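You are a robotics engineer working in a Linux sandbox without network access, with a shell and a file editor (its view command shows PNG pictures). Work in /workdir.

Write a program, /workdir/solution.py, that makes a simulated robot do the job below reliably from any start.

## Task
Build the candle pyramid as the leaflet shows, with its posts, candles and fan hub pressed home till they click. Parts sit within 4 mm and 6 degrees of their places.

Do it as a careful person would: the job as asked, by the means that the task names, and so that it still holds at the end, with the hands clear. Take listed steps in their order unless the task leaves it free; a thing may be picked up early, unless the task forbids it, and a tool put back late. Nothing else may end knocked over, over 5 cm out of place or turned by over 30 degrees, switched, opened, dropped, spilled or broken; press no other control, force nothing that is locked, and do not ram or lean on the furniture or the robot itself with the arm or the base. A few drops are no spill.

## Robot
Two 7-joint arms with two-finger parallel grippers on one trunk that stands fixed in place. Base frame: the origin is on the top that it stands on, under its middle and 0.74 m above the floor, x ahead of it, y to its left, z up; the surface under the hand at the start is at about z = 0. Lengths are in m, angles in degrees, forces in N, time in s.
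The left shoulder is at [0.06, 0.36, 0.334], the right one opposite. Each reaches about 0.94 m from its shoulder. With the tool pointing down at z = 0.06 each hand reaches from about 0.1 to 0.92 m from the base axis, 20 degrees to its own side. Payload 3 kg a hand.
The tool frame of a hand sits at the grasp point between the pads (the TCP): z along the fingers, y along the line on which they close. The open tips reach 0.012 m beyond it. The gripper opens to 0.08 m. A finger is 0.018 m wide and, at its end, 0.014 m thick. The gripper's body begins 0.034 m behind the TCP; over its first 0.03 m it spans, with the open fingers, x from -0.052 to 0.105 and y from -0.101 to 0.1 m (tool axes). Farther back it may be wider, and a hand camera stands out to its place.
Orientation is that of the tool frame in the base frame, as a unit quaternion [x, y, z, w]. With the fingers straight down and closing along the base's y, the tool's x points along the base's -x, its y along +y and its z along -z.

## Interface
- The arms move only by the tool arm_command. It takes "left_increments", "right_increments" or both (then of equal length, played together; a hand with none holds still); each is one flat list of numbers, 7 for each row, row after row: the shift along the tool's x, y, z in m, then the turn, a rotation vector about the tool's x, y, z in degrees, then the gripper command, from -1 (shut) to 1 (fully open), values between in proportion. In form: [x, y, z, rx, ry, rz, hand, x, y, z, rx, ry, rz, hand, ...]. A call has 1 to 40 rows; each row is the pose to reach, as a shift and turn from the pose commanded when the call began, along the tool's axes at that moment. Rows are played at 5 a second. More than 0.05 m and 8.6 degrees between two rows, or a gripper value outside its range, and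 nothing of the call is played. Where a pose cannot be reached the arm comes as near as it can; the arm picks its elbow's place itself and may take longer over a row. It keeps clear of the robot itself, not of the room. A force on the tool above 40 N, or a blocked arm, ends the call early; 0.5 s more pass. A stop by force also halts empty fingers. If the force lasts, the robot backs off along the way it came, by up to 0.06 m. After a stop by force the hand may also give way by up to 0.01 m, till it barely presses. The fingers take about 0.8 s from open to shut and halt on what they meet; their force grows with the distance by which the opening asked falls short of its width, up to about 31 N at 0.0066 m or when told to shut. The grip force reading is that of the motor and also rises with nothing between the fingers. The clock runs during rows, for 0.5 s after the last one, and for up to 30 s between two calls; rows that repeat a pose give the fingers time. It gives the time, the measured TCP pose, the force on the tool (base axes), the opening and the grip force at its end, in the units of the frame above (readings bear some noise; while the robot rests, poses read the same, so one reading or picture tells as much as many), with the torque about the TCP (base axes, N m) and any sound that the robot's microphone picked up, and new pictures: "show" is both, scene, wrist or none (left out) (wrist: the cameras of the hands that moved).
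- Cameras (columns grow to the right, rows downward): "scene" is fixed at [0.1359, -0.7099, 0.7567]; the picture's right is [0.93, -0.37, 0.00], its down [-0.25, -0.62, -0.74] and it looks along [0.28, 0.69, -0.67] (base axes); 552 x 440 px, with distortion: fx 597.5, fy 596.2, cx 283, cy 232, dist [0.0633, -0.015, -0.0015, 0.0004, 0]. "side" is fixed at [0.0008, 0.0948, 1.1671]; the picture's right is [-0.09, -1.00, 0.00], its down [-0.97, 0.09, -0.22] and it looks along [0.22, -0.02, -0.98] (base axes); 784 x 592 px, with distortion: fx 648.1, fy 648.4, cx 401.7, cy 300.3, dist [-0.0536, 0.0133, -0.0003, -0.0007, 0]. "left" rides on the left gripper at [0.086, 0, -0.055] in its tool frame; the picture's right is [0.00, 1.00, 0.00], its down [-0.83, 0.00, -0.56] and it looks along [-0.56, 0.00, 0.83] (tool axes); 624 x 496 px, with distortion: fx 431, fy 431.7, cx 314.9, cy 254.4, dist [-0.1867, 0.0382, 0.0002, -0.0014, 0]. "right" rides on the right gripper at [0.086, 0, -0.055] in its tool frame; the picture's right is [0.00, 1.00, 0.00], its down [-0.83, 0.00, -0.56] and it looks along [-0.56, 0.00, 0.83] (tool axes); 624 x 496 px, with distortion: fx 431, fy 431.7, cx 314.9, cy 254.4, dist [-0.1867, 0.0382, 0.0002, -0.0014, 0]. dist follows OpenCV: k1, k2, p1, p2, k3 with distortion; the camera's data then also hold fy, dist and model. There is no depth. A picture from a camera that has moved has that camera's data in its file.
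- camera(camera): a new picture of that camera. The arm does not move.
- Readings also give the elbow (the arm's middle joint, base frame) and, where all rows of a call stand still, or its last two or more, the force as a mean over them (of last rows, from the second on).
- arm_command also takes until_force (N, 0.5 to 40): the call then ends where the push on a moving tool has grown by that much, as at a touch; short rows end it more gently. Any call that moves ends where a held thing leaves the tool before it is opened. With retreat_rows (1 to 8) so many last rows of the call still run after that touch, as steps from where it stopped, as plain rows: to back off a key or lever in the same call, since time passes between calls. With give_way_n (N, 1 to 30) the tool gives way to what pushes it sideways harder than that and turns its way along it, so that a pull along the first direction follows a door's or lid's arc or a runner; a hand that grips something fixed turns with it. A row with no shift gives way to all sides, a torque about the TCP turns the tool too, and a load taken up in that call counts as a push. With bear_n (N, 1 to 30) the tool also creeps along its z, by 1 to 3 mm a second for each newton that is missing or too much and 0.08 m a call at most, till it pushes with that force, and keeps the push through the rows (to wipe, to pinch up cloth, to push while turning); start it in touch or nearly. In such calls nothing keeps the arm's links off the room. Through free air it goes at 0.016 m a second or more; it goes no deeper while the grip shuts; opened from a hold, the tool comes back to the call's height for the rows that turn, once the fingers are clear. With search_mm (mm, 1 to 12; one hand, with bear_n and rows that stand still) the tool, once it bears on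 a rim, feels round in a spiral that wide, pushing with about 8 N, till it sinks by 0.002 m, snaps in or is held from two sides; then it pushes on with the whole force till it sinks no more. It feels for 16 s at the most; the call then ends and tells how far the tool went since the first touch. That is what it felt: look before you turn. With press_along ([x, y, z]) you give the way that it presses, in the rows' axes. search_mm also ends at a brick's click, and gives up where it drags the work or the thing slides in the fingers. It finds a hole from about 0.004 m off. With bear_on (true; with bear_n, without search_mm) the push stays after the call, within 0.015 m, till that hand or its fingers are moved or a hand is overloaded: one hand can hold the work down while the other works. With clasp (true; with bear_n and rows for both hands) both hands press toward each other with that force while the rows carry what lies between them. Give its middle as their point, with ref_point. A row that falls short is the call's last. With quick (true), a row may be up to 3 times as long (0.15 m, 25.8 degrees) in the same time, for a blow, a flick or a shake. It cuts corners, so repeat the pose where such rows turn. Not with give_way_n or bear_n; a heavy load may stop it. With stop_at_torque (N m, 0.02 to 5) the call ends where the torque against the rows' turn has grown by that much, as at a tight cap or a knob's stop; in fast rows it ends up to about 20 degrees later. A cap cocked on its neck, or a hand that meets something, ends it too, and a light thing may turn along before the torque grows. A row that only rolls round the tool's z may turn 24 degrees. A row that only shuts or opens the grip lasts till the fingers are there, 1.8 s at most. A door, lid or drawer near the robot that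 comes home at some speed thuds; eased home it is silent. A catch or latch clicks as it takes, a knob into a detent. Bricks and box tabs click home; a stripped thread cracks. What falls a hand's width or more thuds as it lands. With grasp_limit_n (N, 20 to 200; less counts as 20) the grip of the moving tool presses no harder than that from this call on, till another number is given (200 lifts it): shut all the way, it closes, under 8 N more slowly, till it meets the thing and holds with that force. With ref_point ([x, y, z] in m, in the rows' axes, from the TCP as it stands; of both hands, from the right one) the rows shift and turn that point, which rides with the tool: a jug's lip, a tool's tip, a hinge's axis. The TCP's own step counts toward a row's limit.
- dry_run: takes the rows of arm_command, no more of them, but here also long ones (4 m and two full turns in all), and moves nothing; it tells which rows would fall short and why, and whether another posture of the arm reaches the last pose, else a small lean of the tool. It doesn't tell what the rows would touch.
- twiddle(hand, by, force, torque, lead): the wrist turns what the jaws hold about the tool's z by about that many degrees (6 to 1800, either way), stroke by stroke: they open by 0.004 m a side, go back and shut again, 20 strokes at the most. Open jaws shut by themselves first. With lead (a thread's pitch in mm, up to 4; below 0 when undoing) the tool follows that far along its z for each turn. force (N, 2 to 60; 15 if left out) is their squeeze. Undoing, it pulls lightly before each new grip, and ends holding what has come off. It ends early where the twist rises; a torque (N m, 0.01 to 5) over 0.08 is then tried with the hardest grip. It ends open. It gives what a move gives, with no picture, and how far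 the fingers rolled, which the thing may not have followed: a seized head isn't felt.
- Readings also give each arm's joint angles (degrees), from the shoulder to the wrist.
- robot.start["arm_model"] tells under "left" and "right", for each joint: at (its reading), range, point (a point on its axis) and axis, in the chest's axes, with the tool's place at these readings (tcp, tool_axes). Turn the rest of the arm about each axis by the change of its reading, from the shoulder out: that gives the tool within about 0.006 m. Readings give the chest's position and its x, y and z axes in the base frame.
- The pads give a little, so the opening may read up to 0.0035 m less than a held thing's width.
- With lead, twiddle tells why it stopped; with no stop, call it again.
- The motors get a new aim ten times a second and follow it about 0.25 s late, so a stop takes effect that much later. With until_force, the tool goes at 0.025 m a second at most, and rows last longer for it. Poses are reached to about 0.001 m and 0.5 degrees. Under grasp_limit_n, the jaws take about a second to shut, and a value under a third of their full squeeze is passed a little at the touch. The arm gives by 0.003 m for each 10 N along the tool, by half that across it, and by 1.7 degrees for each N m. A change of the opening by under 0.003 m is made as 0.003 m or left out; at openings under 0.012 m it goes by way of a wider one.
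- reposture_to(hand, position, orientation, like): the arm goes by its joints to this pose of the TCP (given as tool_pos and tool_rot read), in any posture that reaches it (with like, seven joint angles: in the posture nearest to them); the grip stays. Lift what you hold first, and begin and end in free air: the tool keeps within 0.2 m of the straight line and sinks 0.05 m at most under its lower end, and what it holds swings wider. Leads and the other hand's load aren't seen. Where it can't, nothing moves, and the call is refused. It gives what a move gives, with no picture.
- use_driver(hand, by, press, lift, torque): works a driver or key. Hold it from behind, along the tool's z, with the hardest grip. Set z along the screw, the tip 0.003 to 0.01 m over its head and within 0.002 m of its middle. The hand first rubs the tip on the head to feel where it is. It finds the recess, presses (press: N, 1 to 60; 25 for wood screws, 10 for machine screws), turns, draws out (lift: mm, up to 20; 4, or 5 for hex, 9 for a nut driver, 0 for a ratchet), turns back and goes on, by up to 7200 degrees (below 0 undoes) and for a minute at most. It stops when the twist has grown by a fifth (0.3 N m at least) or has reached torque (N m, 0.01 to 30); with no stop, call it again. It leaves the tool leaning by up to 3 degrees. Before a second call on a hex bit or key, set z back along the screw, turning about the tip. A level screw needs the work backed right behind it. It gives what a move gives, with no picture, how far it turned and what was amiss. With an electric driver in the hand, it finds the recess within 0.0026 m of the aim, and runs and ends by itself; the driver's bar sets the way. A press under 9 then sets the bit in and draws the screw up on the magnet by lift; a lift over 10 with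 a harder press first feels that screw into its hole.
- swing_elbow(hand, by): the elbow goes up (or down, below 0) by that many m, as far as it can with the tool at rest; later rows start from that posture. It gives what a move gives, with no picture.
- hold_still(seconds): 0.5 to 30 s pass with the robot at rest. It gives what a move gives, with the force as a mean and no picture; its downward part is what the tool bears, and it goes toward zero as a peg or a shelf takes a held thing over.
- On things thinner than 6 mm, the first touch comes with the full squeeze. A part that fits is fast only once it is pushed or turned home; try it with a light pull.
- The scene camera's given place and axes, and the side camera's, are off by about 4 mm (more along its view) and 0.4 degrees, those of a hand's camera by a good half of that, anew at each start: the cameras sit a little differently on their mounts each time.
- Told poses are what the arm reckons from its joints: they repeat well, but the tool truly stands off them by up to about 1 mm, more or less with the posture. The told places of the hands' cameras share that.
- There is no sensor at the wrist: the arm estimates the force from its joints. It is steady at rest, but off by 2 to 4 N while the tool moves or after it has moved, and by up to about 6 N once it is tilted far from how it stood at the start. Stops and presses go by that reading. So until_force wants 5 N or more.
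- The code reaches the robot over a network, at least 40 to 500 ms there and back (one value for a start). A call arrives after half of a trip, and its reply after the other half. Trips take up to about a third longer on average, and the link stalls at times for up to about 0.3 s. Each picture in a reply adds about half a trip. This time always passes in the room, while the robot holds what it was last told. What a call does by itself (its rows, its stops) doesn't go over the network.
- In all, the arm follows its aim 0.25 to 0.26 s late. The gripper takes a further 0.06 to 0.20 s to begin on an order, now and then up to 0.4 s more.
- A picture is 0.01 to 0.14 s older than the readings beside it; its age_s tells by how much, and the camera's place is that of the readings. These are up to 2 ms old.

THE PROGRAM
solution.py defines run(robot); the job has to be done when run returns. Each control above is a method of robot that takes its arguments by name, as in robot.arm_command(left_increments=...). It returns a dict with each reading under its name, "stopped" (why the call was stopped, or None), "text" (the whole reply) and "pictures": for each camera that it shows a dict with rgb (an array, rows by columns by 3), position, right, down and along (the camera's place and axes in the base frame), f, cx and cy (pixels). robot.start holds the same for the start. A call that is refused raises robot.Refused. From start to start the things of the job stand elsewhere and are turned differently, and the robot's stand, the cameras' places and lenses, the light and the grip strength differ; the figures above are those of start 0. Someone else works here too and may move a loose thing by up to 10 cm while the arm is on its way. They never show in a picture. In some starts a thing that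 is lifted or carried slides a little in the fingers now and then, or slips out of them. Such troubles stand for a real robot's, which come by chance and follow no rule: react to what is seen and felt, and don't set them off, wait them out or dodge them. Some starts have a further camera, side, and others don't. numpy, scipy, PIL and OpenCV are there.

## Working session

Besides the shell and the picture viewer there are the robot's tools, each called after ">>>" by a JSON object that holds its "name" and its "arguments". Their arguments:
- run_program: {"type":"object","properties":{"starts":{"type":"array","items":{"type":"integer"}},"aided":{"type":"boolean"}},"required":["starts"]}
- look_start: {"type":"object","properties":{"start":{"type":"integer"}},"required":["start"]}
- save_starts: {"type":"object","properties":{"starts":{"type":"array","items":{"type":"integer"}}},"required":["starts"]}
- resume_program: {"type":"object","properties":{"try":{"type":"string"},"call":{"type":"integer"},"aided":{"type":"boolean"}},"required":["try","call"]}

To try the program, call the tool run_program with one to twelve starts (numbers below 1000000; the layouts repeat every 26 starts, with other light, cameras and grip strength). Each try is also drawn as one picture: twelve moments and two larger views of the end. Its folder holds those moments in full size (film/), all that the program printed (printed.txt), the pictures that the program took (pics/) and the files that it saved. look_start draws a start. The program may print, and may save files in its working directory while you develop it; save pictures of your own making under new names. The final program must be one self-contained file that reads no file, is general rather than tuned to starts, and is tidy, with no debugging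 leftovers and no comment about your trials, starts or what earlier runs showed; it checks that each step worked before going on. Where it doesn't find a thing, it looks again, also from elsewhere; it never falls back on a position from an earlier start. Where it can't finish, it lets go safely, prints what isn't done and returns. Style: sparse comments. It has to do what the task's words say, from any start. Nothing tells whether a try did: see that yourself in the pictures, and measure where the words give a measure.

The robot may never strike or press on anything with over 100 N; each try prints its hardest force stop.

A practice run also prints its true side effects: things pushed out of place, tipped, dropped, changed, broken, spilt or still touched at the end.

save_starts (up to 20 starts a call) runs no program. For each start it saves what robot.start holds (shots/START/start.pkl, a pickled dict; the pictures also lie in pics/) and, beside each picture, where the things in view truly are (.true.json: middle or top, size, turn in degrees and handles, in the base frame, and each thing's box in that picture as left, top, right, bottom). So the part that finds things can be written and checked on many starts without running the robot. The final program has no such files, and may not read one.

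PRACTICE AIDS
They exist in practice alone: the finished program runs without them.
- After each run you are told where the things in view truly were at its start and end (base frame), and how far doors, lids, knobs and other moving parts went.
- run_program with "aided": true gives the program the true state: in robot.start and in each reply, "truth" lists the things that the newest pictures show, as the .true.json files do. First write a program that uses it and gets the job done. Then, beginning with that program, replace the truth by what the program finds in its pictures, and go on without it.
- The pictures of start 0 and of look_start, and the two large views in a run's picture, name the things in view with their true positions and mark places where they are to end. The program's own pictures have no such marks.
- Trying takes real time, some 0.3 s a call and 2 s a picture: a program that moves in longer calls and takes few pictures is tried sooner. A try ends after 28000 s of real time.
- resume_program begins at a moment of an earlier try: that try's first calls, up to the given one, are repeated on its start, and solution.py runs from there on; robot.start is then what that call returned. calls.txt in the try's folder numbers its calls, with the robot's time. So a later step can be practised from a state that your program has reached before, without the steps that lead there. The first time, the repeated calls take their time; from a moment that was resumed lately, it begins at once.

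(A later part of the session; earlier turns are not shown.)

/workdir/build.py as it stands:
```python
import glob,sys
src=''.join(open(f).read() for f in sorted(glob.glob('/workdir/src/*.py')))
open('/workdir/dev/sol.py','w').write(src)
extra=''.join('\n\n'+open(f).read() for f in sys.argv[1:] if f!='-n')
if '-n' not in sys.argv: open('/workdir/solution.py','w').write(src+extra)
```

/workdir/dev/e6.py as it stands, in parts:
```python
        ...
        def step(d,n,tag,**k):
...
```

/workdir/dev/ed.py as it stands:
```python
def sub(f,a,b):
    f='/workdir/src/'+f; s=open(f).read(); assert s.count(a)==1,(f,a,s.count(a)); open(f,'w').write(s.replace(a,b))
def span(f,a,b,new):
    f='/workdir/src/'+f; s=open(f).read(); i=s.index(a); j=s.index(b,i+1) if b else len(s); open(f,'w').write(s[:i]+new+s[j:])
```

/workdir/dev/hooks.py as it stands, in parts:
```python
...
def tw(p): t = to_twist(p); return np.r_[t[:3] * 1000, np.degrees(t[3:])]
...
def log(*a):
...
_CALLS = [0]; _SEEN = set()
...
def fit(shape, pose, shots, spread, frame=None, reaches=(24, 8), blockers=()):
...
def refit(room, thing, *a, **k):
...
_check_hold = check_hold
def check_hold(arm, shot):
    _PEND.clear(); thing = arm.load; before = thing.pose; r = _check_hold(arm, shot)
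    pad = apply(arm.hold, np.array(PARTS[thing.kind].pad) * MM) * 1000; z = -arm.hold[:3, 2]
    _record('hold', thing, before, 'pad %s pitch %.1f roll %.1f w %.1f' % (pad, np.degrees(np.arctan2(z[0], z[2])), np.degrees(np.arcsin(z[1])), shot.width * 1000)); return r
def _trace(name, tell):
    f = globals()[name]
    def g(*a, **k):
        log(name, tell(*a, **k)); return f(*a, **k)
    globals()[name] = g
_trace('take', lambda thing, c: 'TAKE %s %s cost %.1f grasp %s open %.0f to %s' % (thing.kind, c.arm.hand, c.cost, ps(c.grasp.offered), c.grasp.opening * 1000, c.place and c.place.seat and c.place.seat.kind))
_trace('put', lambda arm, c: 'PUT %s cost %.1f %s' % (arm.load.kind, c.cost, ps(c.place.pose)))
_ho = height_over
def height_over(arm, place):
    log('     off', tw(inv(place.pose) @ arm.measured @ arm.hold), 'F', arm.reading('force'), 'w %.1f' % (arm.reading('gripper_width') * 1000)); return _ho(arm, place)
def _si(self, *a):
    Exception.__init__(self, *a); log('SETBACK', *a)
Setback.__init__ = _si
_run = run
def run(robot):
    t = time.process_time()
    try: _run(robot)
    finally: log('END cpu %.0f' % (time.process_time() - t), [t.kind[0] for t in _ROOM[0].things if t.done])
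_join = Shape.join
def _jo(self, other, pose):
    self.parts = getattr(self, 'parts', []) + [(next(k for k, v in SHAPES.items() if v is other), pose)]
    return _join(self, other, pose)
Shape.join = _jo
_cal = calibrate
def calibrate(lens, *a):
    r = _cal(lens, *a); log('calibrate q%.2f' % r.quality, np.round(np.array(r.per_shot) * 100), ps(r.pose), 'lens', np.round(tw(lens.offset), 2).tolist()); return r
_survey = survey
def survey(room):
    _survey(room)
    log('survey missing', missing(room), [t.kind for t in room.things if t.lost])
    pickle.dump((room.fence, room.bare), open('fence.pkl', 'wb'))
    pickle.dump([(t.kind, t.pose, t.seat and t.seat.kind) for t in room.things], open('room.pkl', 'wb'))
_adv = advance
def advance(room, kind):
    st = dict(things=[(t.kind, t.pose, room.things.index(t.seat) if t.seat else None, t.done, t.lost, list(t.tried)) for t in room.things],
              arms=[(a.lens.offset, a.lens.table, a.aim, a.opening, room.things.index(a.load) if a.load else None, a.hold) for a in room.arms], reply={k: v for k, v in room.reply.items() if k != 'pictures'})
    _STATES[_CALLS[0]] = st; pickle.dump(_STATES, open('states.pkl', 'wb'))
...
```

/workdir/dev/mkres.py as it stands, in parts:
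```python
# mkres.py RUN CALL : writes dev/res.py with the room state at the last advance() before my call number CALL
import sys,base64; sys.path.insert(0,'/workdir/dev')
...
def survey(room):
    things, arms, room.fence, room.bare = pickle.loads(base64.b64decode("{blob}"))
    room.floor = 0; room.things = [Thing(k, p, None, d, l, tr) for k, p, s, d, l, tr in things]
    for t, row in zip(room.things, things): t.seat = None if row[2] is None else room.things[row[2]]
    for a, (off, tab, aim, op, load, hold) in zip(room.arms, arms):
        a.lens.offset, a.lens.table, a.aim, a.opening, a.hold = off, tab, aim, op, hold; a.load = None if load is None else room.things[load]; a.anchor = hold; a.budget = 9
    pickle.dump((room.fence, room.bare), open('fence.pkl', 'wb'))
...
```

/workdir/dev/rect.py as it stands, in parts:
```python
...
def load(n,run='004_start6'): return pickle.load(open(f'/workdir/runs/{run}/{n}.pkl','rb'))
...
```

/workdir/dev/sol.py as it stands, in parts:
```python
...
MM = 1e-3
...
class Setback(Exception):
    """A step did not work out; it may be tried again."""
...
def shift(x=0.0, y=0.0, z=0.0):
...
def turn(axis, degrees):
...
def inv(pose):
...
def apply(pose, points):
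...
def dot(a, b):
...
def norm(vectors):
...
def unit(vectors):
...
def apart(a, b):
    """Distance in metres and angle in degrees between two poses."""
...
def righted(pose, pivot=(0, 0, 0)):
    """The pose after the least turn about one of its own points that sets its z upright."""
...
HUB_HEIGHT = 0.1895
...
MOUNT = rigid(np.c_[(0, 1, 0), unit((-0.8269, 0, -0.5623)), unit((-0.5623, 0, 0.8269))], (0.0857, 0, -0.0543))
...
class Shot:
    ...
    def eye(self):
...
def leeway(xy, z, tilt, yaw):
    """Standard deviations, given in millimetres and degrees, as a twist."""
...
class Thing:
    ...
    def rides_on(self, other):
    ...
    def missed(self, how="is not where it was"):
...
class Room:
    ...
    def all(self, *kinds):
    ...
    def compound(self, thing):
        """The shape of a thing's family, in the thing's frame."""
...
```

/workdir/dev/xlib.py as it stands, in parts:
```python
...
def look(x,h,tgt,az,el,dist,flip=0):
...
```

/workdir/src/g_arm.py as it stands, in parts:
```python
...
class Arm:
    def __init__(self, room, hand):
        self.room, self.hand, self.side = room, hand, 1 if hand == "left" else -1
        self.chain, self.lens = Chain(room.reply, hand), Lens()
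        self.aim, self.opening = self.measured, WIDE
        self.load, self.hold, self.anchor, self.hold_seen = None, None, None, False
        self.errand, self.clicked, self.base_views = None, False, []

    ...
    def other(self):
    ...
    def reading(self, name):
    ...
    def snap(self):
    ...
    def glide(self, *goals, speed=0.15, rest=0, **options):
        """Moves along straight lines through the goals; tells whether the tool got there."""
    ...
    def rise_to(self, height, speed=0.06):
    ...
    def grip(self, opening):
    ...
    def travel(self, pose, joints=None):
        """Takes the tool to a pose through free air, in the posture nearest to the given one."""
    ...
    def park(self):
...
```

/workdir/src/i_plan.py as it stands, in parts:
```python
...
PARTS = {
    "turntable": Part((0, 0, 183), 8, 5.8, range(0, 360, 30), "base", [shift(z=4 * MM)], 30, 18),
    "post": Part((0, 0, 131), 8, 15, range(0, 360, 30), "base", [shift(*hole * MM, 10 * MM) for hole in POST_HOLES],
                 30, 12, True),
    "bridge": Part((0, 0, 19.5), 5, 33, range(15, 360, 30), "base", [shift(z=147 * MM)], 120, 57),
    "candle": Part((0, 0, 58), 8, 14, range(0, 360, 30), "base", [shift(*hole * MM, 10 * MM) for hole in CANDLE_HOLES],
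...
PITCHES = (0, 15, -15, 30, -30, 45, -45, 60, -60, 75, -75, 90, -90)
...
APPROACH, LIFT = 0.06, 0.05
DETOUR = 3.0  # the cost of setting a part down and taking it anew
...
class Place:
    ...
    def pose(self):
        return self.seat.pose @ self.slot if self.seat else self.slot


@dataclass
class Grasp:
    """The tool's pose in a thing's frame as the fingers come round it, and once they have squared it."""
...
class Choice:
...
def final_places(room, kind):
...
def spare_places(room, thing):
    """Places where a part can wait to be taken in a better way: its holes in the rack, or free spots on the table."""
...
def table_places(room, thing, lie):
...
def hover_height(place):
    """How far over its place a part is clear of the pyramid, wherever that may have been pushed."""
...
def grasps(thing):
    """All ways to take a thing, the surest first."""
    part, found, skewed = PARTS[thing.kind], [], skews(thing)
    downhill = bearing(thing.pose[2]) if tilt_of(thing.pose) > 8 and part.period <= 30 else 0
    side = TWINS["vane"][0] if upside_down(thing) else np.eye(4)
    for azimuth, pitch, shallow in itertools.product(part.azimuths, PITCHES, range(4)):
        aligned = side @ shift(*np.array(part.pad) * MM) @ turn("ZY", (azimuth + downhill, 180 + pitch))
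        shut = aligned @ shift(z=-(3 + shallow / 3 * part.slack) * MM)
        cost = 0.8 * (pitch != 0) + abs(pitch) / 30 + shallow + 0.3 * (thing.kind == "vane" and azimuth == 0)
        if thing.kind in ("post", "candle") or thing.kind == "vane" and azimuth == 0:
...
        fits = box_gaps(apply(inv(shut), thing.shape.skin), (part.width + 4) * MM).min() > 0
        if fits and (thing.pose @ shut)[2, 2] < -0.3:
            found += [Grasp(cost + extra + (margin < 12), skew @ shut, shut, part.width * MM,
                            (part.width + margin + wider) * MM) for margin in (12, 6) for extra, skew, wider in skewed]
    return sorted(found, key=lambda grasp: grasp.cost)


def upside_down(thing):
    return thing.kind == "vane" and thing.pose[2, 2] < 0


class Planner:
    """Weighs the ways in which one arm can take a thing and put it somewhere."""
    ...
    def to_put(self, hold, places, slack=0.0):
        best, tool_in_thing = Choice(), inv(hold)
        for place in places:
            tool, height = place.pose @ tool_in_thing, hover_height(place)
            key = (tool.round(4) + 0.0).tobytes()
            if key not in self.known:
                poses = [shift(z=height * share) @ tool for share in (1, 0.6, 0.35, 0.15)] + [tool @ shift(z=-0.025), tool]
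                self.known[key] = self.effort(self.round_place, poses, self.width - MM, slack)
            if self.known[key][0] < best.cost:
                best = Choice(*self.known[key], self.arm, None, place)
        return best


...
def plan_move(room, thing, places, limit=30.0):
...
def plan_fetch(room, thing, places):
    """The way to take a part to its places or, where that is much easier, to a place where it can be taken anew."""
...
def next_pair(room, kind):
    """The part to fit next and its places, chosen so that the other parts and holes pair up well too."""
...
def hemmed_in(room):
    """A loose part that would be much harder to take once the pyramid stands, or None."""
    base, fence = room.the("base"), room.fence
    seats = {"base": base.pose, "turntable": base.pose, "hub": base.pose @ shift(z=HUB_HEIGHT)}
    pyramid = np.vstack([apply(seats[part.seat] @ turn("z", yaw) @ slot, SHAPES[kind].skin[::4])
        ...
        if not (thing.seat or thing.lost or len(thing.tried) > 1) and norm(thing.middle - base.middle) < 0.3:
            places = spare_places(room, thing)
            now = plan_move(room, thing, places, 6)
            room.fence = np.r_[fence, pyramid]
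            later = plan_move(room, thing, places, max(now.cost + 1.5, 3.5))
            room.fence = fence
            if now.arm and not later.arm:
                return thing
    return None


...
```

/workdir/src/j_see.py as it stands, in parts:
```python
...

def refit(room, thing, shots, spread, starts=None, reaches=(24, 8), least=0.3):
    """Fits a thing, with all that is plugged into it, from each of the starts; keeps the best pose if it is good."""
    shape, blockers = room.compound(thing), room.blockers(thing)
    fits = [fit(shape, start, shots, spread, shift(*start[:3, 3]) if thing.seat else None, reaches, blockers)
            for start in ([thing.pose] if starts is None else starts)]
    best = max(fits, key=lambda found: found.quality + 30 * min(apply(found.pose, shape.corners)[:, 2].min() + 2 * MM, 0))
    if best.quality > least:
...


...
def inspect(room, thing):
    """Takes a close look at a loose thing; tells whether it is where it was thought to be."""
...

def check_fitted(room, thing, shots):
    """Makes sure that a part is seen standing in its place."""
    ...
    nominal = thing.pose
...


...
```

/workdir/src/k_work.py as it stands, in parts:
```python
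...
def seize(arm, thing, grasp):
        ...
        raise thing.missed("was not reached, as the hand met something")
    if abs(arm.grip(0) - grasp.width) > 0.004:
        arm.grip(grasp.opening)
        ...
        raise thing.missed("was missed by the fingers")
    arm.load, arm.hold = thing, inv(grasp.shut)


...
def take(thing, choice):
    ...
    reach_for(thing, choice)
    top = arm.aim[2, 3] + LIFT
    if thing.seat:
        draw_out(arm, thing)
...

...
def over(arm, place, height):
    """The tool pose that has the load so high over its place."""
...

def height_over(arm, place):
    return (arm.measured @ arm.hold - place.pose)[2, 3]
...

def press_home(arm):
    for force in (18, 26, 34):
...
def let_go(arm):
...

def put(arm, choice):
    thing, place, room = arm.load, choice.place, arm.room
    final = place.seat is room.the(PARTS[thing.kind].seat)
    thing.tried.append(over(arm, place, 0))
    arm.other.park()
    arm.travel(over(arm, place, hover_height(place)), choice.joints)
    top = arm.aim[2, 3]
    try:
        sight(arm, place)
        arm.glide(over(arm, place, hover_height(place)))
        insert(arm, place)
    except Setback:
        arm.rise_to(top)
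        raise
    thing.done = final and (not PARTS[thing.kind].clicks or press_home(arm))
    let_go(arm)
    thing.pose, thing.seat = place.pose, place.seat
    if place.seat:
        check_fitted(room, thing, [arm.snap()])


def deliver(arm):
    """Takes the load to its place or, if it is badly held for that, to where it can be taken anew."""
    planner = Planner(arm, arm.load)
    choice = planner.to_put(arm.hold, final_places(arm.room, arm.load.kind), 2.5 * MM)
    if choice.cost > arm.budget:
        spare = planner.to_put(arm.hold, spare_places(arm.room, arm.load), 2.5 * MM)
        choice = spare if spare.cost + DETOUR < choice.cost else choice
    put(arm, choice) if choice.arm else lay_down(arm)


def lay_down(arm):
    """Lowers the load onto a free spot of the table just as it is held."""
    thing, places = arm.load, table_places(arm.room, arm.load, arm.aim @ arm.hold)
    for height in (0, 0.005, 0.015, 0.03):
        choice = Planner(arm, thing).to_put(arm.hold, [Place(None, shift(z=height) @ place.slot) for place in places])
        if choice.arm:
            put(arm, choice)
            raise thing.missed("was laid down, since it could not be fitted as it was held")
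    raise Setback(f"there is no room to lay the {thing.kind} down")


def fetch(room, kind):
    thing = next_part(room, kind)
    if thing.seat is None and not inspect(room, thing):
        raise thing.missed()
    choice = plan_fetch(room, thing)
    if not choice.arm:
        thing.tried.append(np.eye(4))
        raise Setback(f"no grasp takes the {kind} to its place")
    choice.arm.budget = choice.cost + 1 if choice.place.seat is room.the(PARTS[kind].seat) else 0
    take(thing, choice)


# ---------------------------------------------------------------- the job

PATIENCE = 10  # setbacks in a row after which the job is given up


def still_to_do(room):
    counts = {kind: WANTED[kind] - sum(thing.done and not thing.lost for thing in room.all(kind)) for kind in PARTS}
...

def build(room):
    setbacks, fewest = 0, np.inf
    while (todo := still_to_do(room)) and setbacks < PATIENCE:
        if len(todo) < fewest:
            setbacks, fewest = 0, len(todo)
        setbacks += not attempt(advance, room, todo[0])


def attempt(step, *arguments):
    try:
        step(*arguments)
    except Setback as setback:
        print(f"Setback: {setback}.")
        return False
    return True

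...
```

```bash
cd /workdir/dev && python - <<'E'
from ed import *
sub('i_plan.py','''        if thing.kind in ("post", "candle") or thing.kind == "vane" and azimuth == 0:
            cost += 4 * np.exp(-((pitch - END_ON) / 25) ** 2)
''','')
sub('i_plan.py','+ abs(pitch) / 30 + shallow +','+ abs(pitch) / 30 + 0.8 * shallow +')
sub('i_plan.py','''END_ON = 56  # the pitch at which the hand's camera looks down the axis of the load and can't tell how it is held
''','')
sub('i_plan.py','''def upside_down''','''def handicap(kind, hold):
    """How ill a hold suits fitting: by the very fingertips, or so that the camera sees the part end on."""
    pad = np.array(PARTS[kind].pad) * MM
    x, _, z = apply(hold, pad) / MM
    end_on = max(unit(apply(inv(hold), MOUNT[:3, 3]) - pad)[2], 0) ** 10
    slender = kind in ("post", "candle") or kind == "vane" and hold[1, 1] > 0
    return 2 * (np.hypot(x, max(z - 3, 0)) / PARTS[kind].slack) ** 3 + 4 * end_on * slender


def upside_down''')
sub('i_plan.py','''        best, tool_in_thing = Choice(), inv(hold)
''','''        best, tool_in_thing, awkward = Choice(), inv(hold), handicap(self.thing.kind, hold)
''')
sub('i_plan.py','''            if self.known[key][0] < best.cost:
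                best = Choice(*self.known[key], self.arm, None, place)
''','''            cost, joints = self.known[key]
            if cost + awkward * bool(place.seat) < best.cost:
                best = Choice(cost + awkward * bool(place.seat), joints, self.arm, None, place)
''')
sub('i_plan.py','''            places = spare_places(room, thing)
            now = plan_move(room, thing, places, 6)
            room.fence = np.r_[fence, pyramid]
            later = plan_move(room, thing, places, max(now.cost + 1.5, 3.5))
            room.fence = fence
            if now.arm and not later.arm:
                return thing
''','''            room.fence = np.r_[fence, pyramid]
            later = plan_move(room, thing, spare_places(room, thing), 4)
            room.fence = fence
            if not later.arm:
                return thing
''')
sub('i_plan.py','much harder to take','hard to take')
# ---- see
sub('j_see.py','''reaches=(24, 8), least=0.3):''','''reaches=(24, 8), least=0.3, alone=False):''')
sub('j_see.py','''    shape, blockers = room.compound(thing), room.blockers(thing)
''','''    shape, blockers = room.compound(thing), room.blockers(thing)
    if alone:
        shape, blockers = thing.shape, [(other.shape, other.pose) for other in room.things if other is not thing]
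''')
span('j_see.py','def check_hold','def check_fitted','''def check_hold(arm, shot):
    """Measures how the load sits in the fingers; tells whether that is much as it was at the last look."""
    thing, before, width = arm.load, arm.hold, arm.reading("gripper_width")
    if width < 1.5 * MM:
        arm.load = None
        raise thing.missed("slipped out of the fingers")
    pads, blockers = shot.tool @ shift(z=3 * MM), arm.room.blockers(thing)
    spread = np.r_[0.8 * MM, 0.5 * MM, 2 * MM, np.radians([1.5, 4, 1])]

    def fit_from(pose, looser=1):
        return fit(thing.shape, pose, [shot], spread * (looser, 1, 1, 1, 1, 1), pads, (24, 8), blockers)

    best = fit_from(shot.tool @ arm.anchor)
    slid = [fit_from(pads @ shift(z=slide) @ turn("y", pitch) @ inv(pads) @ shot.tool @ before, 2.5)
            for slide in (-0.005, 0, 0.005, 0.01) for pitch in (-22, -11, 0, 11, 22)]
    slid = fit_from(max(slid, key=lambda found: found.evidence).pose, 2.5)
    if slid.quality > 1.12 * best.quality and slid.evidence > best.evidence + 7:
        best, arm.anchor = slid, inv(shot.tool) @ slid.pose
    arm.hold_seen = best.quality > 0.28
    if arm.hold_seen:
        arm.hold, thing.pose = inv(shot.tool) @ best.pose, best.pose
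    return arm.hold_seen and np.less(apart(inv(before), inv(arm.hold)), (0.004, 5)).all()


def levelled(pose, height):
    return shift(z=height - pose[2, 3]) @ righted(pose)


def check_seat(room, seat, shots):
    """Measures where a seat stands; for the hub, which spins freely, also how it is turned."""
    stand = next(thing for thing in room.things if thing.seat is None and seat.rides_on(thing))
    if seat.kind == "hub":
        spun = [levelled(seat.pose, HUB_HEIGHT) @ turn("z", yaw) for yaw in range(0, 360, 12)]
        found = any(refit(room, seat, shots, leeway(1.5, 0.7, 0.3, 4), starts, least=0.27) for starts in (spun[:1], spun))
        refit(room, seat, shots, leeway(1.5, 0.7, 0.3, 3), [levelled(seat.pose, HUB_HEIGHT)], (8,), 0.35, alone=True)
    else:
        found = refit(room, stand, shots, leeway(2.5, 0.7, 0.1, 1.5), [levelled(stand.pose, 0)])
    if not found:
        raise stand.missed()


''')
# ---- work
sub('k_work.py','''    if abs(arm.grip(0) - grasp.width) > 0.004:''','''    arm.grip(grasp.width - MM)
    if abs(arm.grip(0) - grasp.width) > 0.004:''')
sub('k_work.py','''    arm.load, arm.hold = thing, inv(grasp.shut)
''','''    arm.load, arm.hold, arm.anchor = thing, inv(grasp.shut), inv(grasp.shut)
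''')
sub('k_work.py','''    top = arm.aim[2, 3] + LIFT
''','''    arm.errand, arm.failures, top = choice, 0, arm.aim[2, 3] + LIFT
''')
sub('g_arm.py','self.errand, self.clicked, self.base_views = None, False, []','self.errand, self.failures, self.clicked, self.base_views = None, 0, False, []')
span('k_work.py','def height_over','def press_home','''def offset_from(arm, place):
    return (arm.measured @ arm.hold - place.pose)[:3, 3]


def sight(arm, place):
    shot = arm.snap()
    if not check_hold(arm, shot) and (place.seat or arm.hold_seen):
        raise Setback(f"the {arm.load.kind} slid in the fingers")
    if place.seat:
        check_seat(arm.room, place.seat, [shot])


def likeliest_hole(touches):
    """How far a hole is off where it is seen, judged by the spots at which a part came to rest on its bevelled rim."""
    spots = np.array(list(itertools.product(np.arange(-4.5, 4.6, 0.25), repeat=2)))
    odds = (1 + dot(spots, spots) / 4) ** -2
    if touches:
        touches = np.array(touches) / MM
        gaps = norm(spots[:, None] - touches[:, :2])
        rim = touches[:, 2] - np.minimum(gaps, 2)
        odds *= ((1 - np.exp(-gaps ** 4)) / (0.7 + (rim - rim.mean(1, keepdims=True)) ** 2)).prod(1)
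    return spots[odds.argmax()] * MM


def insert(arm, place):
    """Lowers the load into its hole, feeling for that where it isn't quite as seen."""
    kind, touches = arm.load.kind, []
    home = 0.006 if PARTS[kind].clicks else 0.0025
    for attempt in range(11):
        if not arm.glide(over(arm, place, place.depth + 0.007), speed=0.025, until_force=12):
            raise Setback(f"the {kind} met something on its way down")
        sight(arm, place)
        arm.clicked, aside = False, shift(*likeliest_hole(touches))
        way = [aside @ over(arm, place, height) for height in np.linspace(place.depth + 0.005, -0.001, 4)]
        arm.glide(*way, speed=0.01, until_force=9 if attempt else 7)
        offset = offset_from(arm, place)
        if home < offset[2] < 0.008:
            arm.glide(way[-1], speed=0.006, until_force=12)
        if offset_from(arm, place)[2] < home + 0.002:
            return
        touches += [offset] * int(offset[2] < place.depth + 0.004)
        arm.rise_to(way[0][2, 3], speed=0.03)
    raise Setback(f"the {kind} did not go in")


''')
span('k_work.py','def put','def lay_down','''def put(arm, choice):
    thing, place, room = arm.load, choice.place, arm.room
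    thing.tried.append(over(arm, place, 0))
    arm.failures += 1
    arm.other.park()
    arm.travel(over(arm, place, hover_height(place)), choice.joints)
    top = arm.aim[2, 3]
    try:
        sight(arm, place)
        arm.glide(over(arm, place, hover_height(place)))
        if place.seat:
            insert(arm, place)
        else:
            arm.glide(over(arm, place, -0.002), speed=0.02, until_force=8)
    except Setback:
        arm.rise_to(top)
        raise
    thing.done = place.final_for(thing) and (not PARTS[thing.kind].clicks or press_home(arm))
    let_go(arm)
    if place.seat:
        thing.pose, thing.seat = place.pose, place.seat
        check_fitted(room, thing, [arm.snap()])


def deliver(arm):
    """Takes the load where it was meant to go; failing that, to another of its places or to a spare one."""
    thing, errand, planner = arm.load, arm.errand, Planner(arm, arm.load)
    others = final_places(arm.room, thing.kind) if errand.place.final_for(thing) else []
    goals = [errand.places, others, spare_places(arm.room, thing)][min(arm.failures, 2):]
    choice = min((planner.to_put(arm.hold, places, 2.5 * MM) for places in goals),
                 key=lambda option: max(option.cost, errand.cost + 1.5))
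    if choice.arm and arm.hold_seen and arm.failures < 4:
        put(arm, choice)
    else:
        lay_down(arm)


''')
sub('i_plan.py','''        return self.seat.pose @ self.slot if self.seat else self.slot
''','''        return self.seat.pose @ self.slot if self.seat else self.slot

    def final_for(self, thing):
        return self.seat is not None and self.seat.kind == PARTS[thing.kind].seat
''')
span('k_work.py','def lay_down','# ---------------------------------------------------------------- the job','''def lay_down(arm):
    """Lowers the load onto a free spot of the table just as it is held."""
    thing, pose = arm.load, arm.aim @ arm.hold
    places = table_places(arm.room, thing, pose)
    if arm.failures > 5 and arm.failures % 2 == 0:
        places = [Place(None, shift(z=-apply(pose, thing.shape.corners)[:, 2].min()) @ pose)]
    for height in (0, 0.005, 0.015, 0.03):
        choice = Planner(arm, thing).to_put(arm.hold, [Place(None, shift(z=height) @ place.slot) for place in places])
        if choice.arm:
            put(arm, choice)
            raise thing.missed("was laid down, since it could not be fitted as it was held")
    arm.failures += 1
    raise Setback(f"there is no room to lay the {thing.kind} down")


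def fetch(room, thing, places):
    if thing.seat is None and not inspect(room, thing):
        raise thing.missed()
    choice = plan_fetch(room, thing, places)
    if not choice.arm:
        thing.tried.append(np.eye(4))
        raise Setback(f"no grasp takes the {thing.kind} to its place")
    take(thing, choice)


''')
span('k_work.py','PATIENCE','def still_to_do','''PATIENCE = 24  # steps in a row without a part fitted, after which the job is given up


''')
sub('k_work.py','''    else:
        fetch(room, kind)
''','''    elif kind == "turntable" and (thing := hemmed_in(room)):
        fetch(room, thing, [])
    else:
        fetch(room, *next_pair(room, kind))
''')
span('k_work.py','def build','def run','''def build(room):
    steps, fewest = 0, np.inf
    while (todo := still_to_do(room)) and steps < PATIENCE:
        steps, fewest = (steps + 1) * (len(todo) >= fewest), min(fewest, len(todo))
        attempt(advance, room, todo[0])


def attempt(step, *arguments):
    try:
        step(*arguments)
    except Setback as setback:
        print(f"Setback: {setback}.")


''')
s=open('hooks.py').read()
a=s.index('_ho = height_over'); b=s.index('def _si(')
s=s[:a]+'''_ho = offset_from; _LAST = [None]
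def offset_from(arm, place):
    if _LAST[0] != _CALLS[0]: log('     off', tw(inv(place.pose) @ arm.measured @ arm.hold), 'F', arm.reading('force'), 'w %.1f' % (arm.reading('gripper_width') * 1000))
    _LAST[0] = _CALLS[0]; return _ho(arm, place)
'''+s[b:]
open('hooks.py','w').write(s)
s=open('mkres.py').read().replace("a.budget = 9","a.hold_seen = True; a.errand = a.load and Choice(5, None, a, None, final_places(room, a.load.kind)[0], final_places(room, a.load.kind))"); open('mkres.py','w').write(s)
E
cd .. && python build.py dev/hooks.py && python dev/lint.py && (python dev/t_plan.py 10 0 > /tmp/p1.txt & python dev/t_plan.py 16 23 > /tmp/p2.txt; wait; cat /tmp/p1.txt /tmp/p2.txt)
```

```text
unused ['_NAMES', 'traceback'] long []
10 73s  |tu l6.5/15> r0.6> l4.2> l0.2 |po r0.9 r1.0 r2.8/30 |br l2.8/-45 |ca r2.0/15 r2.7/30 r3.7 |hu l1.9/15 |va r0.6 r1.5r l0.5 r0.5 r2.6 r0.8
0 98s  |tu r4.7> r2.1/15 |po r0.8 r1.2 r2.7/15 |br l0.3 |ca r1.8 r2.2/15 l6.6 |hu l0.4 |va l0.6r r0.8r l2.4r r0.7 l3.0 l3.6/-15
16 83s  |tu l0.9 |po r0.7 r1.0 r2.5/30 |br l3.2/-15 |ca r2.0/15 r2.1/15 l7.0/45 |hu l1.0 |va r0.6 r0.6 r1.1r l1.6 r2.5 l7.0/15
23 82s  |tu r4.4/15r> r0.3> r0.3 |po r1.2 r1.5 r2.1/15 |br l1.0 |ca r1.3 r2.1 r2.0/15 |hu r0.6 |va l1.3 r1.4r r0.5 r0.7 l3.7/15r r4.3
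```

```bash
cd /workdir/dev && python - <<'E'
from ed import *
sub('k_work.py','''        print(f"Setback: {setback}.")
''','''        print(f"Setback: {setback}.")
        return False
    return True
''')
E
cd .. && python build.py dev/hooks.py && python dev/lint.py
```

```text
unused ['_NAMES', 'traceback'] long []
```

>>> {"name": "run_program", "arguments": {"starts": [104,114,120,127]}}

```text
start 104: the program ran to its end; ended at 1270 s after 580 calls; force stops 1, the hardest at 40 N; side effects: none; picture: runs/022_start104/film.png
truly, at the start (base frame, m): pyramid base middle [0.377, 0.103, 0.011], turned -88.0 degrees; tree turntable middle [0.13, 0.09, 0.1], turned -61.0 degrees; three-armed bridge middle [0.418, 0.522, 0.011], turned 29.0 degrees; fan vane middle [0.165, -0.053, 0.008], turned 82.0 degrees; fan vane middle [0.358, -0.075, 0.008], turned -129.0 degrees; fan vane middle [0.478, -0.222, 0.008], turned 15.0 degrees; fan vane middle [0.228, -0.268, 0.008], turned 174.0 degrees; fan vane middle [0.549, -0.072, 0.008], turned -23.0 degrees; fan vane middle [0.473, -0.31, 0.008], turned 36.0 degrees; turned post middle [0.341, 0.376, 0.085], turned -87.0 degrees; turned post middle [0.344, 0.326, 0.085], turned -87.0 degrees; turned post middle [0.347, 0.276, 0.085], turned -87.0 degrees; candle middle [0.291, 0.373, 0.049], turned -87.0 degrees; candle middle [0.294, 0.323, 0.049], turned -87.0 degrees; candle middle [0.297, 0.273, 0.049], turned -87.0 degrees; fan hub middle [0.254, -0.081, 0.027], turned -69.0 degrees
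truly, at the end (base frame, m): pyramid base middle [0.377, 0.104, 0.011], turned -89.0 degrees; tree turntable middle [0.378, 0.103, 0.104], turned -30.0 degrees; three-armed bridge middle [0.392, 0.103, 0.158], turned -89.0 degrees; fan vane middle [0.411, 0.162, 0.211], turned 61.0 degrees; fan vane middle [0.345, 0.044, 0.211], turned -119.0 degrees; fan vane middle [0.311, 0.102, 0.211], turned -179.0 degrees; fan vane middle [0.343, 0.161, 0.211], turned 121.0 degrees; fan vane middle [0.413, 0.045, 0.21], turned -59.0 degrees; fan vane middle [0.445, 0.104, 0.211], turned 1.0 degrees; turned post middle [0.348, 0.051, 0.085], turned -118.0 degrees; turned post middle [0.437, 0.105, 0.085], turned -178.0 degrees; turned post middle [0.346, 0.155, 0.085], turned -89.0 degrees; candle middle [0.295, 0.102, 0.049], turned 91.0 degrees; candle middle [0.416, 0.176, 0.049], turned 46.0 degrees; candle middle [0.42, 0.034, 0.049], turned -118.0 degrees; fan hub middle [0.378, 0.103, 0.217], turned -59.0 degrees
Setback: the turntable slipped out of the fingers.
Setback: the vane slipped out of the fingers.
Setback: the vane was not reached, as the hand met something.
Setback: the vane was not reached, as the hand met something.
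Setback: the vane was not reached, as the hand met something.
The pyramid is built.

start 114: the program ran to its end; ended at 605 s after 302 calls; force stops 0; side effects: none; picture: runs/022_start114/film.png
truly, at the start (base frame, m): pyramid base middle [0.349, 0.006, 0.011], turned -89.0 degrees; tree turntable middle [0.474, 0.249, 0.09], turned -138.0 degrees; three-armed bridge middle [0.305, 0.48, 0.011], turned 25.0 degrees; fan vane middle [0.516, -0.422, 0.008], turned -113.0 degrees; fan vane middle [0.383, -0.171, 0.008], turned 34.0 degrees; fan vane middle [0.54, -0.225, 0.008], turned 146.0 degrees; fan vane middle [0.145, 0.022, 0.008], turned 75.0 degrees; fan vane middle [0.271, -0.265, 0.021], turned -61.0 degrees; fan vane middle [0.266, -0.396, 0.008], turned -155.0 degrees; turned post middle [0.267, 0.309, 0.085], turned -90.0 degrees; turned post middle [0.267, 0.259, 0.085], turned -90.0 degrees; turned post middle [0.267, 0.209, 0.085], turned -90.0 degrees; candle middle [0.217, 0.309, 0.049], turned -90.0 degrees; candle middle [0.217, 0.259, 0.049], turned -90.0 degrees; candle middle [0.217, 0.209, 0.049], turned -90.0 degrees; fan hub middle [0.157, -0.226, 0.027], turned -117.0 degrees
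truly, at the end (base frame, m): pyramid base middle [0.296, -0.019, 0.011], turned -88.0 degrees; tree turntable middle [0.481, -0.376, 0.09], turned -52.0 degrees; three-armed bridge middle [0.305, 0.48, 0.011], turned 25.0 degrees; fan vane middle [0.516, -0.422, 0.008], turned -113.0 degrees; fan vane middle [0.345, -0.545, 0.008], turned -59.0 degrees; fan vane middle [0.54, -0.225, 0.008], turned 146.0 degrees; fan vane middle [0.513, 0.464, 0.008], turned -89.0 degrees; fan vane middle [0.303, -0.713, 0.008], turned -30.0 degrees; fan vane middle [0.266, -0.396, 0.008], turned -155.0 degrees; turned post middle [0.267, 0.309, 0.085], turned -90.0 degrees; turned post middle [0.267, 0.259, 0.085], turned -90.0 degrees; turned post middle [0.267, 0.209, 0.085], turned -90.0 degrees; candle middle [0.217, 0.309, 0.049], turned -90.0 degrees; candle middle [0.217, 0.259, 0.049], turned -90.0 degrees; candle middle [0.217, 0.209, 0.049], turned -90.0 degrees; fan hub middle [0.157, -0.226, 0.027], turned -117.0 degrees
Setback: the left arm was held up on its way to [0.3 0.  0.4].
Setback: the turntable slipped out of the fingers.
solution.py:1873: UserWarning: Gimbal lock detected. Setting third angle to zero since it is not possible to uniquely determine all angles.
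  log(name, tell(*a, **k)); return f(*a, **k)
Setback: the turntable is not where it was.
Setback: the turntable slid in the fingers.
Setback: the base is not where it was.
Setback: the rack is not where it was.
Setback: the rack is not where it was.
Setback: the turntable was laid down, since it could not be fitted as it was held.
Setback: the hub was not reached, as the hand met something.
Setback: the turntable slid in the fingers.
Setback: the turntable was laid down, since it could not be fitted as it was held.
Not fitted: turntable, post, post, post, bridge, candle, candle, candle, hub, vane, vane, vane, vane, vane, vane.

start 120: the program ran to its end; ended at 2296 s after 890 calls; force stops 0; side effects: none; picture: runs/022_start120/film.png
truly, at the start (base frame, m): pyramid base middle [0.363, 0.003, 0.011], turned -94.0 degrees; tree turntable middle [0.371, 0.383, 0.09], turned 101.0 degrees; three-armed bridge middle [0.304, 0.476, 0.011], turned 0.0 degrees; fan vane middle [0.229, -0.323, 0.008], turned 104.0 degrees; fan vane middle [0.452, -0.193, 0.008], turned -135.0 degrees; fan vane middle [0.541, -0.253, 0.008], turned 91.0 degrees; fan vane middle [0.249, -0.182, 0.008], turned 176.0 degrees; fan vane middle [0.338, -0.33, 0.008], turned 134.0 degrees; fan vane middle [0.48, -0.423, 0.008], turned 160.0 degrees; turned post middle [0.259, 0.296, 0.085], turned -106.0 degrees; turned post middle [0.246, 0.248, 0.085], turned -106.0 degrees; turned post middle [0.233, 0.2, 0.085], turned -106.0 degrees; candle middle [0.211, 0.31, 0.049], turned -106.0 degrees; candle middle [0.198, 0.261, 0.049], turned -106.0 degrees; candle middle [0.184, 0.213, 0.049], turned -106.0 degrees; fan hub middle [0.107, -0.082, 0.027], turned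 66.0 degrees
truly, at the end (base frame, m): pyramid base middle [0.362, 0.004, 0.011], turned -94.0 degrees; tree turntable middle [0.362, 0.005, 0.104], turned 57.0 degrees; three-armed bridge middle [0.356, 0.017, 0.158], turned 26.0 degrees; fan vane middle [0.333, 0.065, 0.211], turned 116.0 degrees; fan vane middle [0.43, 0.0, 0.211], turned -4.0 degrees; fan vane middle [0.325, -0.051, 0.211], turned -124.0 degrees; fan vane middle [0.401, 0.06, 0.211], turned 56.0 degrees; fan vane middle [0.295, 0.01, 0.211], turned 176.0 degrees; fan vane middle [0.392, -0.056, 0.211], turned -64.0 degrees; turned post middle [0.336, 0.058, 0.085], turned -34.0 degrees; turned post middle [0.422, 0.0, 0.085], turned 86.0 degrees; turned post middle [0.328, -0.045, 0.085], turned 116.0 degrees; candle middle [0.28, 0.011, 0.049], turned 26.0 degrees; candle middle [0.408, 0.072, 0.049], turned -20.0 degrees; candle middle [0.398, -0.07, 0.049], turned -109.0 degrees; fan hub middle [0.363, 0.005, 0.217], turned -124.0 degrees
Setback: the vane slid in the fingers.
Setback: the vane slid in the fingers.
Setback: the vane was laid down, since it could not be fitted as it was held.
Setback: the left arm was held up on its way to [ 0.2 -0.3  0.1].
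Setback: the vane was not reached, as the hand met something.
Setback: the left arm was held up on its way to [ 0.2 -0.3  0.1].
Setback: the right arm was held up on its way to [ 0.2 -0.4  0.1].
Setback: the vane was not reached, as the hand met something.
Setback: the left arm was held up on its way to [ 0.2 -0.3  0.1].
Setback: the vane was not reached, as the hand met something.
Setback: the left arm was held up on its way to [ 0.2 -0.3  0.1].
Setback: the right arm was held up on its way to [ 0.2 -0.4  0.1].
Setback: the right arm was held up on its way to [ 0.2 -0.4  0.1].
Setback: the right arm was held up on its way to [ 0.2 -0.4  0.1].
Setback: the left arm was held up on its way to [ 0.2 -0.3  0.1].
Setback: the vane was not reached, as the hand met something.
Setback: the right arm was held up on its way to [ 0.2 -0.3  0.1].
Setback: the right arm was held up on its way to [ 0.2 -0.4  0.1].
Setback: the left arm was held up on its way to [ 0.2 -0.3  0.1].
Setback: the right arm was held up on its way to [ 0.2 -0.4  0.1].
Setback: the right arm was held up on its way to [ 0.2 -0.4  0.1].
Setback: the left arm was held up on its way to [ 0.2 -0.3  0.1].
Setback: the right arm was held up on its way to [ 0.2 -0.3  0.1].
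The pyramid is built.

start 127: the program ran to its end; ended at 1342 s after 600 calls; force stops 0; side effects: none; picture: runs/022_start127/film.png
truly, at the start (base frame, m): pyramid base middle [0.381, -0.004, 0.011], turned -92.0 degrees; tree turntable middle [0.396, 0.258, 0.104], turned -70.0 degrees; three-armed bridge middle [0.454, 0.442, 0.011], turned 31.0 degrees; fan vane middle [0.144, -0.166, 0.008], turned 178.0 degrees; fan vane middle [0.373, -0.164, 0.008], turned -20.0 degrees; fan vane middle [0.52, -0.172, 0.008], turned 78.0 degrees; fan vane middle [0.261, -0.374, 0.02], turned 52.0 degrees; fan vane middle [0.177, -0.257, 0.008], turned -96.0 degrees; fan vane middle [0.451, -0.417, 0.008], turned 72.0 degrees; turned post middle [0.316, 0.307, 0.085], turned -90.0 degrees; turned post middle [0.316, 0.257, 0.085], turned -90.0 degrees; turned post middle [0.317, 0.207, 0.085], turned -90.0 degrees; candle middle [0.266, 0.307, 0.049], turned -90.0 degrees; candle middle [0.266, 0.257, 0.049], turned -90.0 degrees; candle middle [0.267, 0.207, 0.049], turned -90.0 degrees; fan hub middle [0.156, 0.102, 0.027], turned 93.0 degrees
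truly, at the end (base frame, m): pyramid base middle [0.384, -0.003, 0.011], turned -91.0 degrees; tree turntable middle [0.384, -0.003, 0.104], turned -118.0 degrees; three-armed bridge middle [0.4, -0.003, 0.158], turned -91.0 degrees; fan vane middle [0.42, -0.06, 0.211], turned -58.0 degrees; fan vane middle [0.416, 0.056, 0.211], turned 62.0 degrees; fan vane middle [0.349, 0.054, 0.211], turned 122.0 degrees; fan vane middle [0.353, -0.063, 0.211], turned -118.0 degrees; fan vane middle [0.452, -0.001, 0.211], turned 2.0 degrees; fan vane middle [0.317, -0.005, 0.211], turned -178.0 degrees; turned post middle [0.355, 0.049, 0.085], turned -61.0 degrees; turned post middle [0.444, -0.004, 0.085], turned 180.0 degrees; turned post middle [0.354, -0.055, 0.085], turned 180.0 degrees; candle middle [0.427, 0.067, 0.049], turned 59.0 degrees; candle middle [0.424, -0.075, 0.049], turned -61.0 degrees; candle middle [0.302, -0.002, 0.049], turned -151.0 degrees; fan hub middle [0.385, -0.003, 0.217], turned -118.0 degrees
Setback: the right arm was held up on its way to [ 0.2 -0.4  0.1].
Setback: the right arm was held up on its way to [ 0.2 -0.4  0.1].
Setback: the right arm was held up on its way to [ 0.2 -0.4  0.1].
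The pyramid is built.
```

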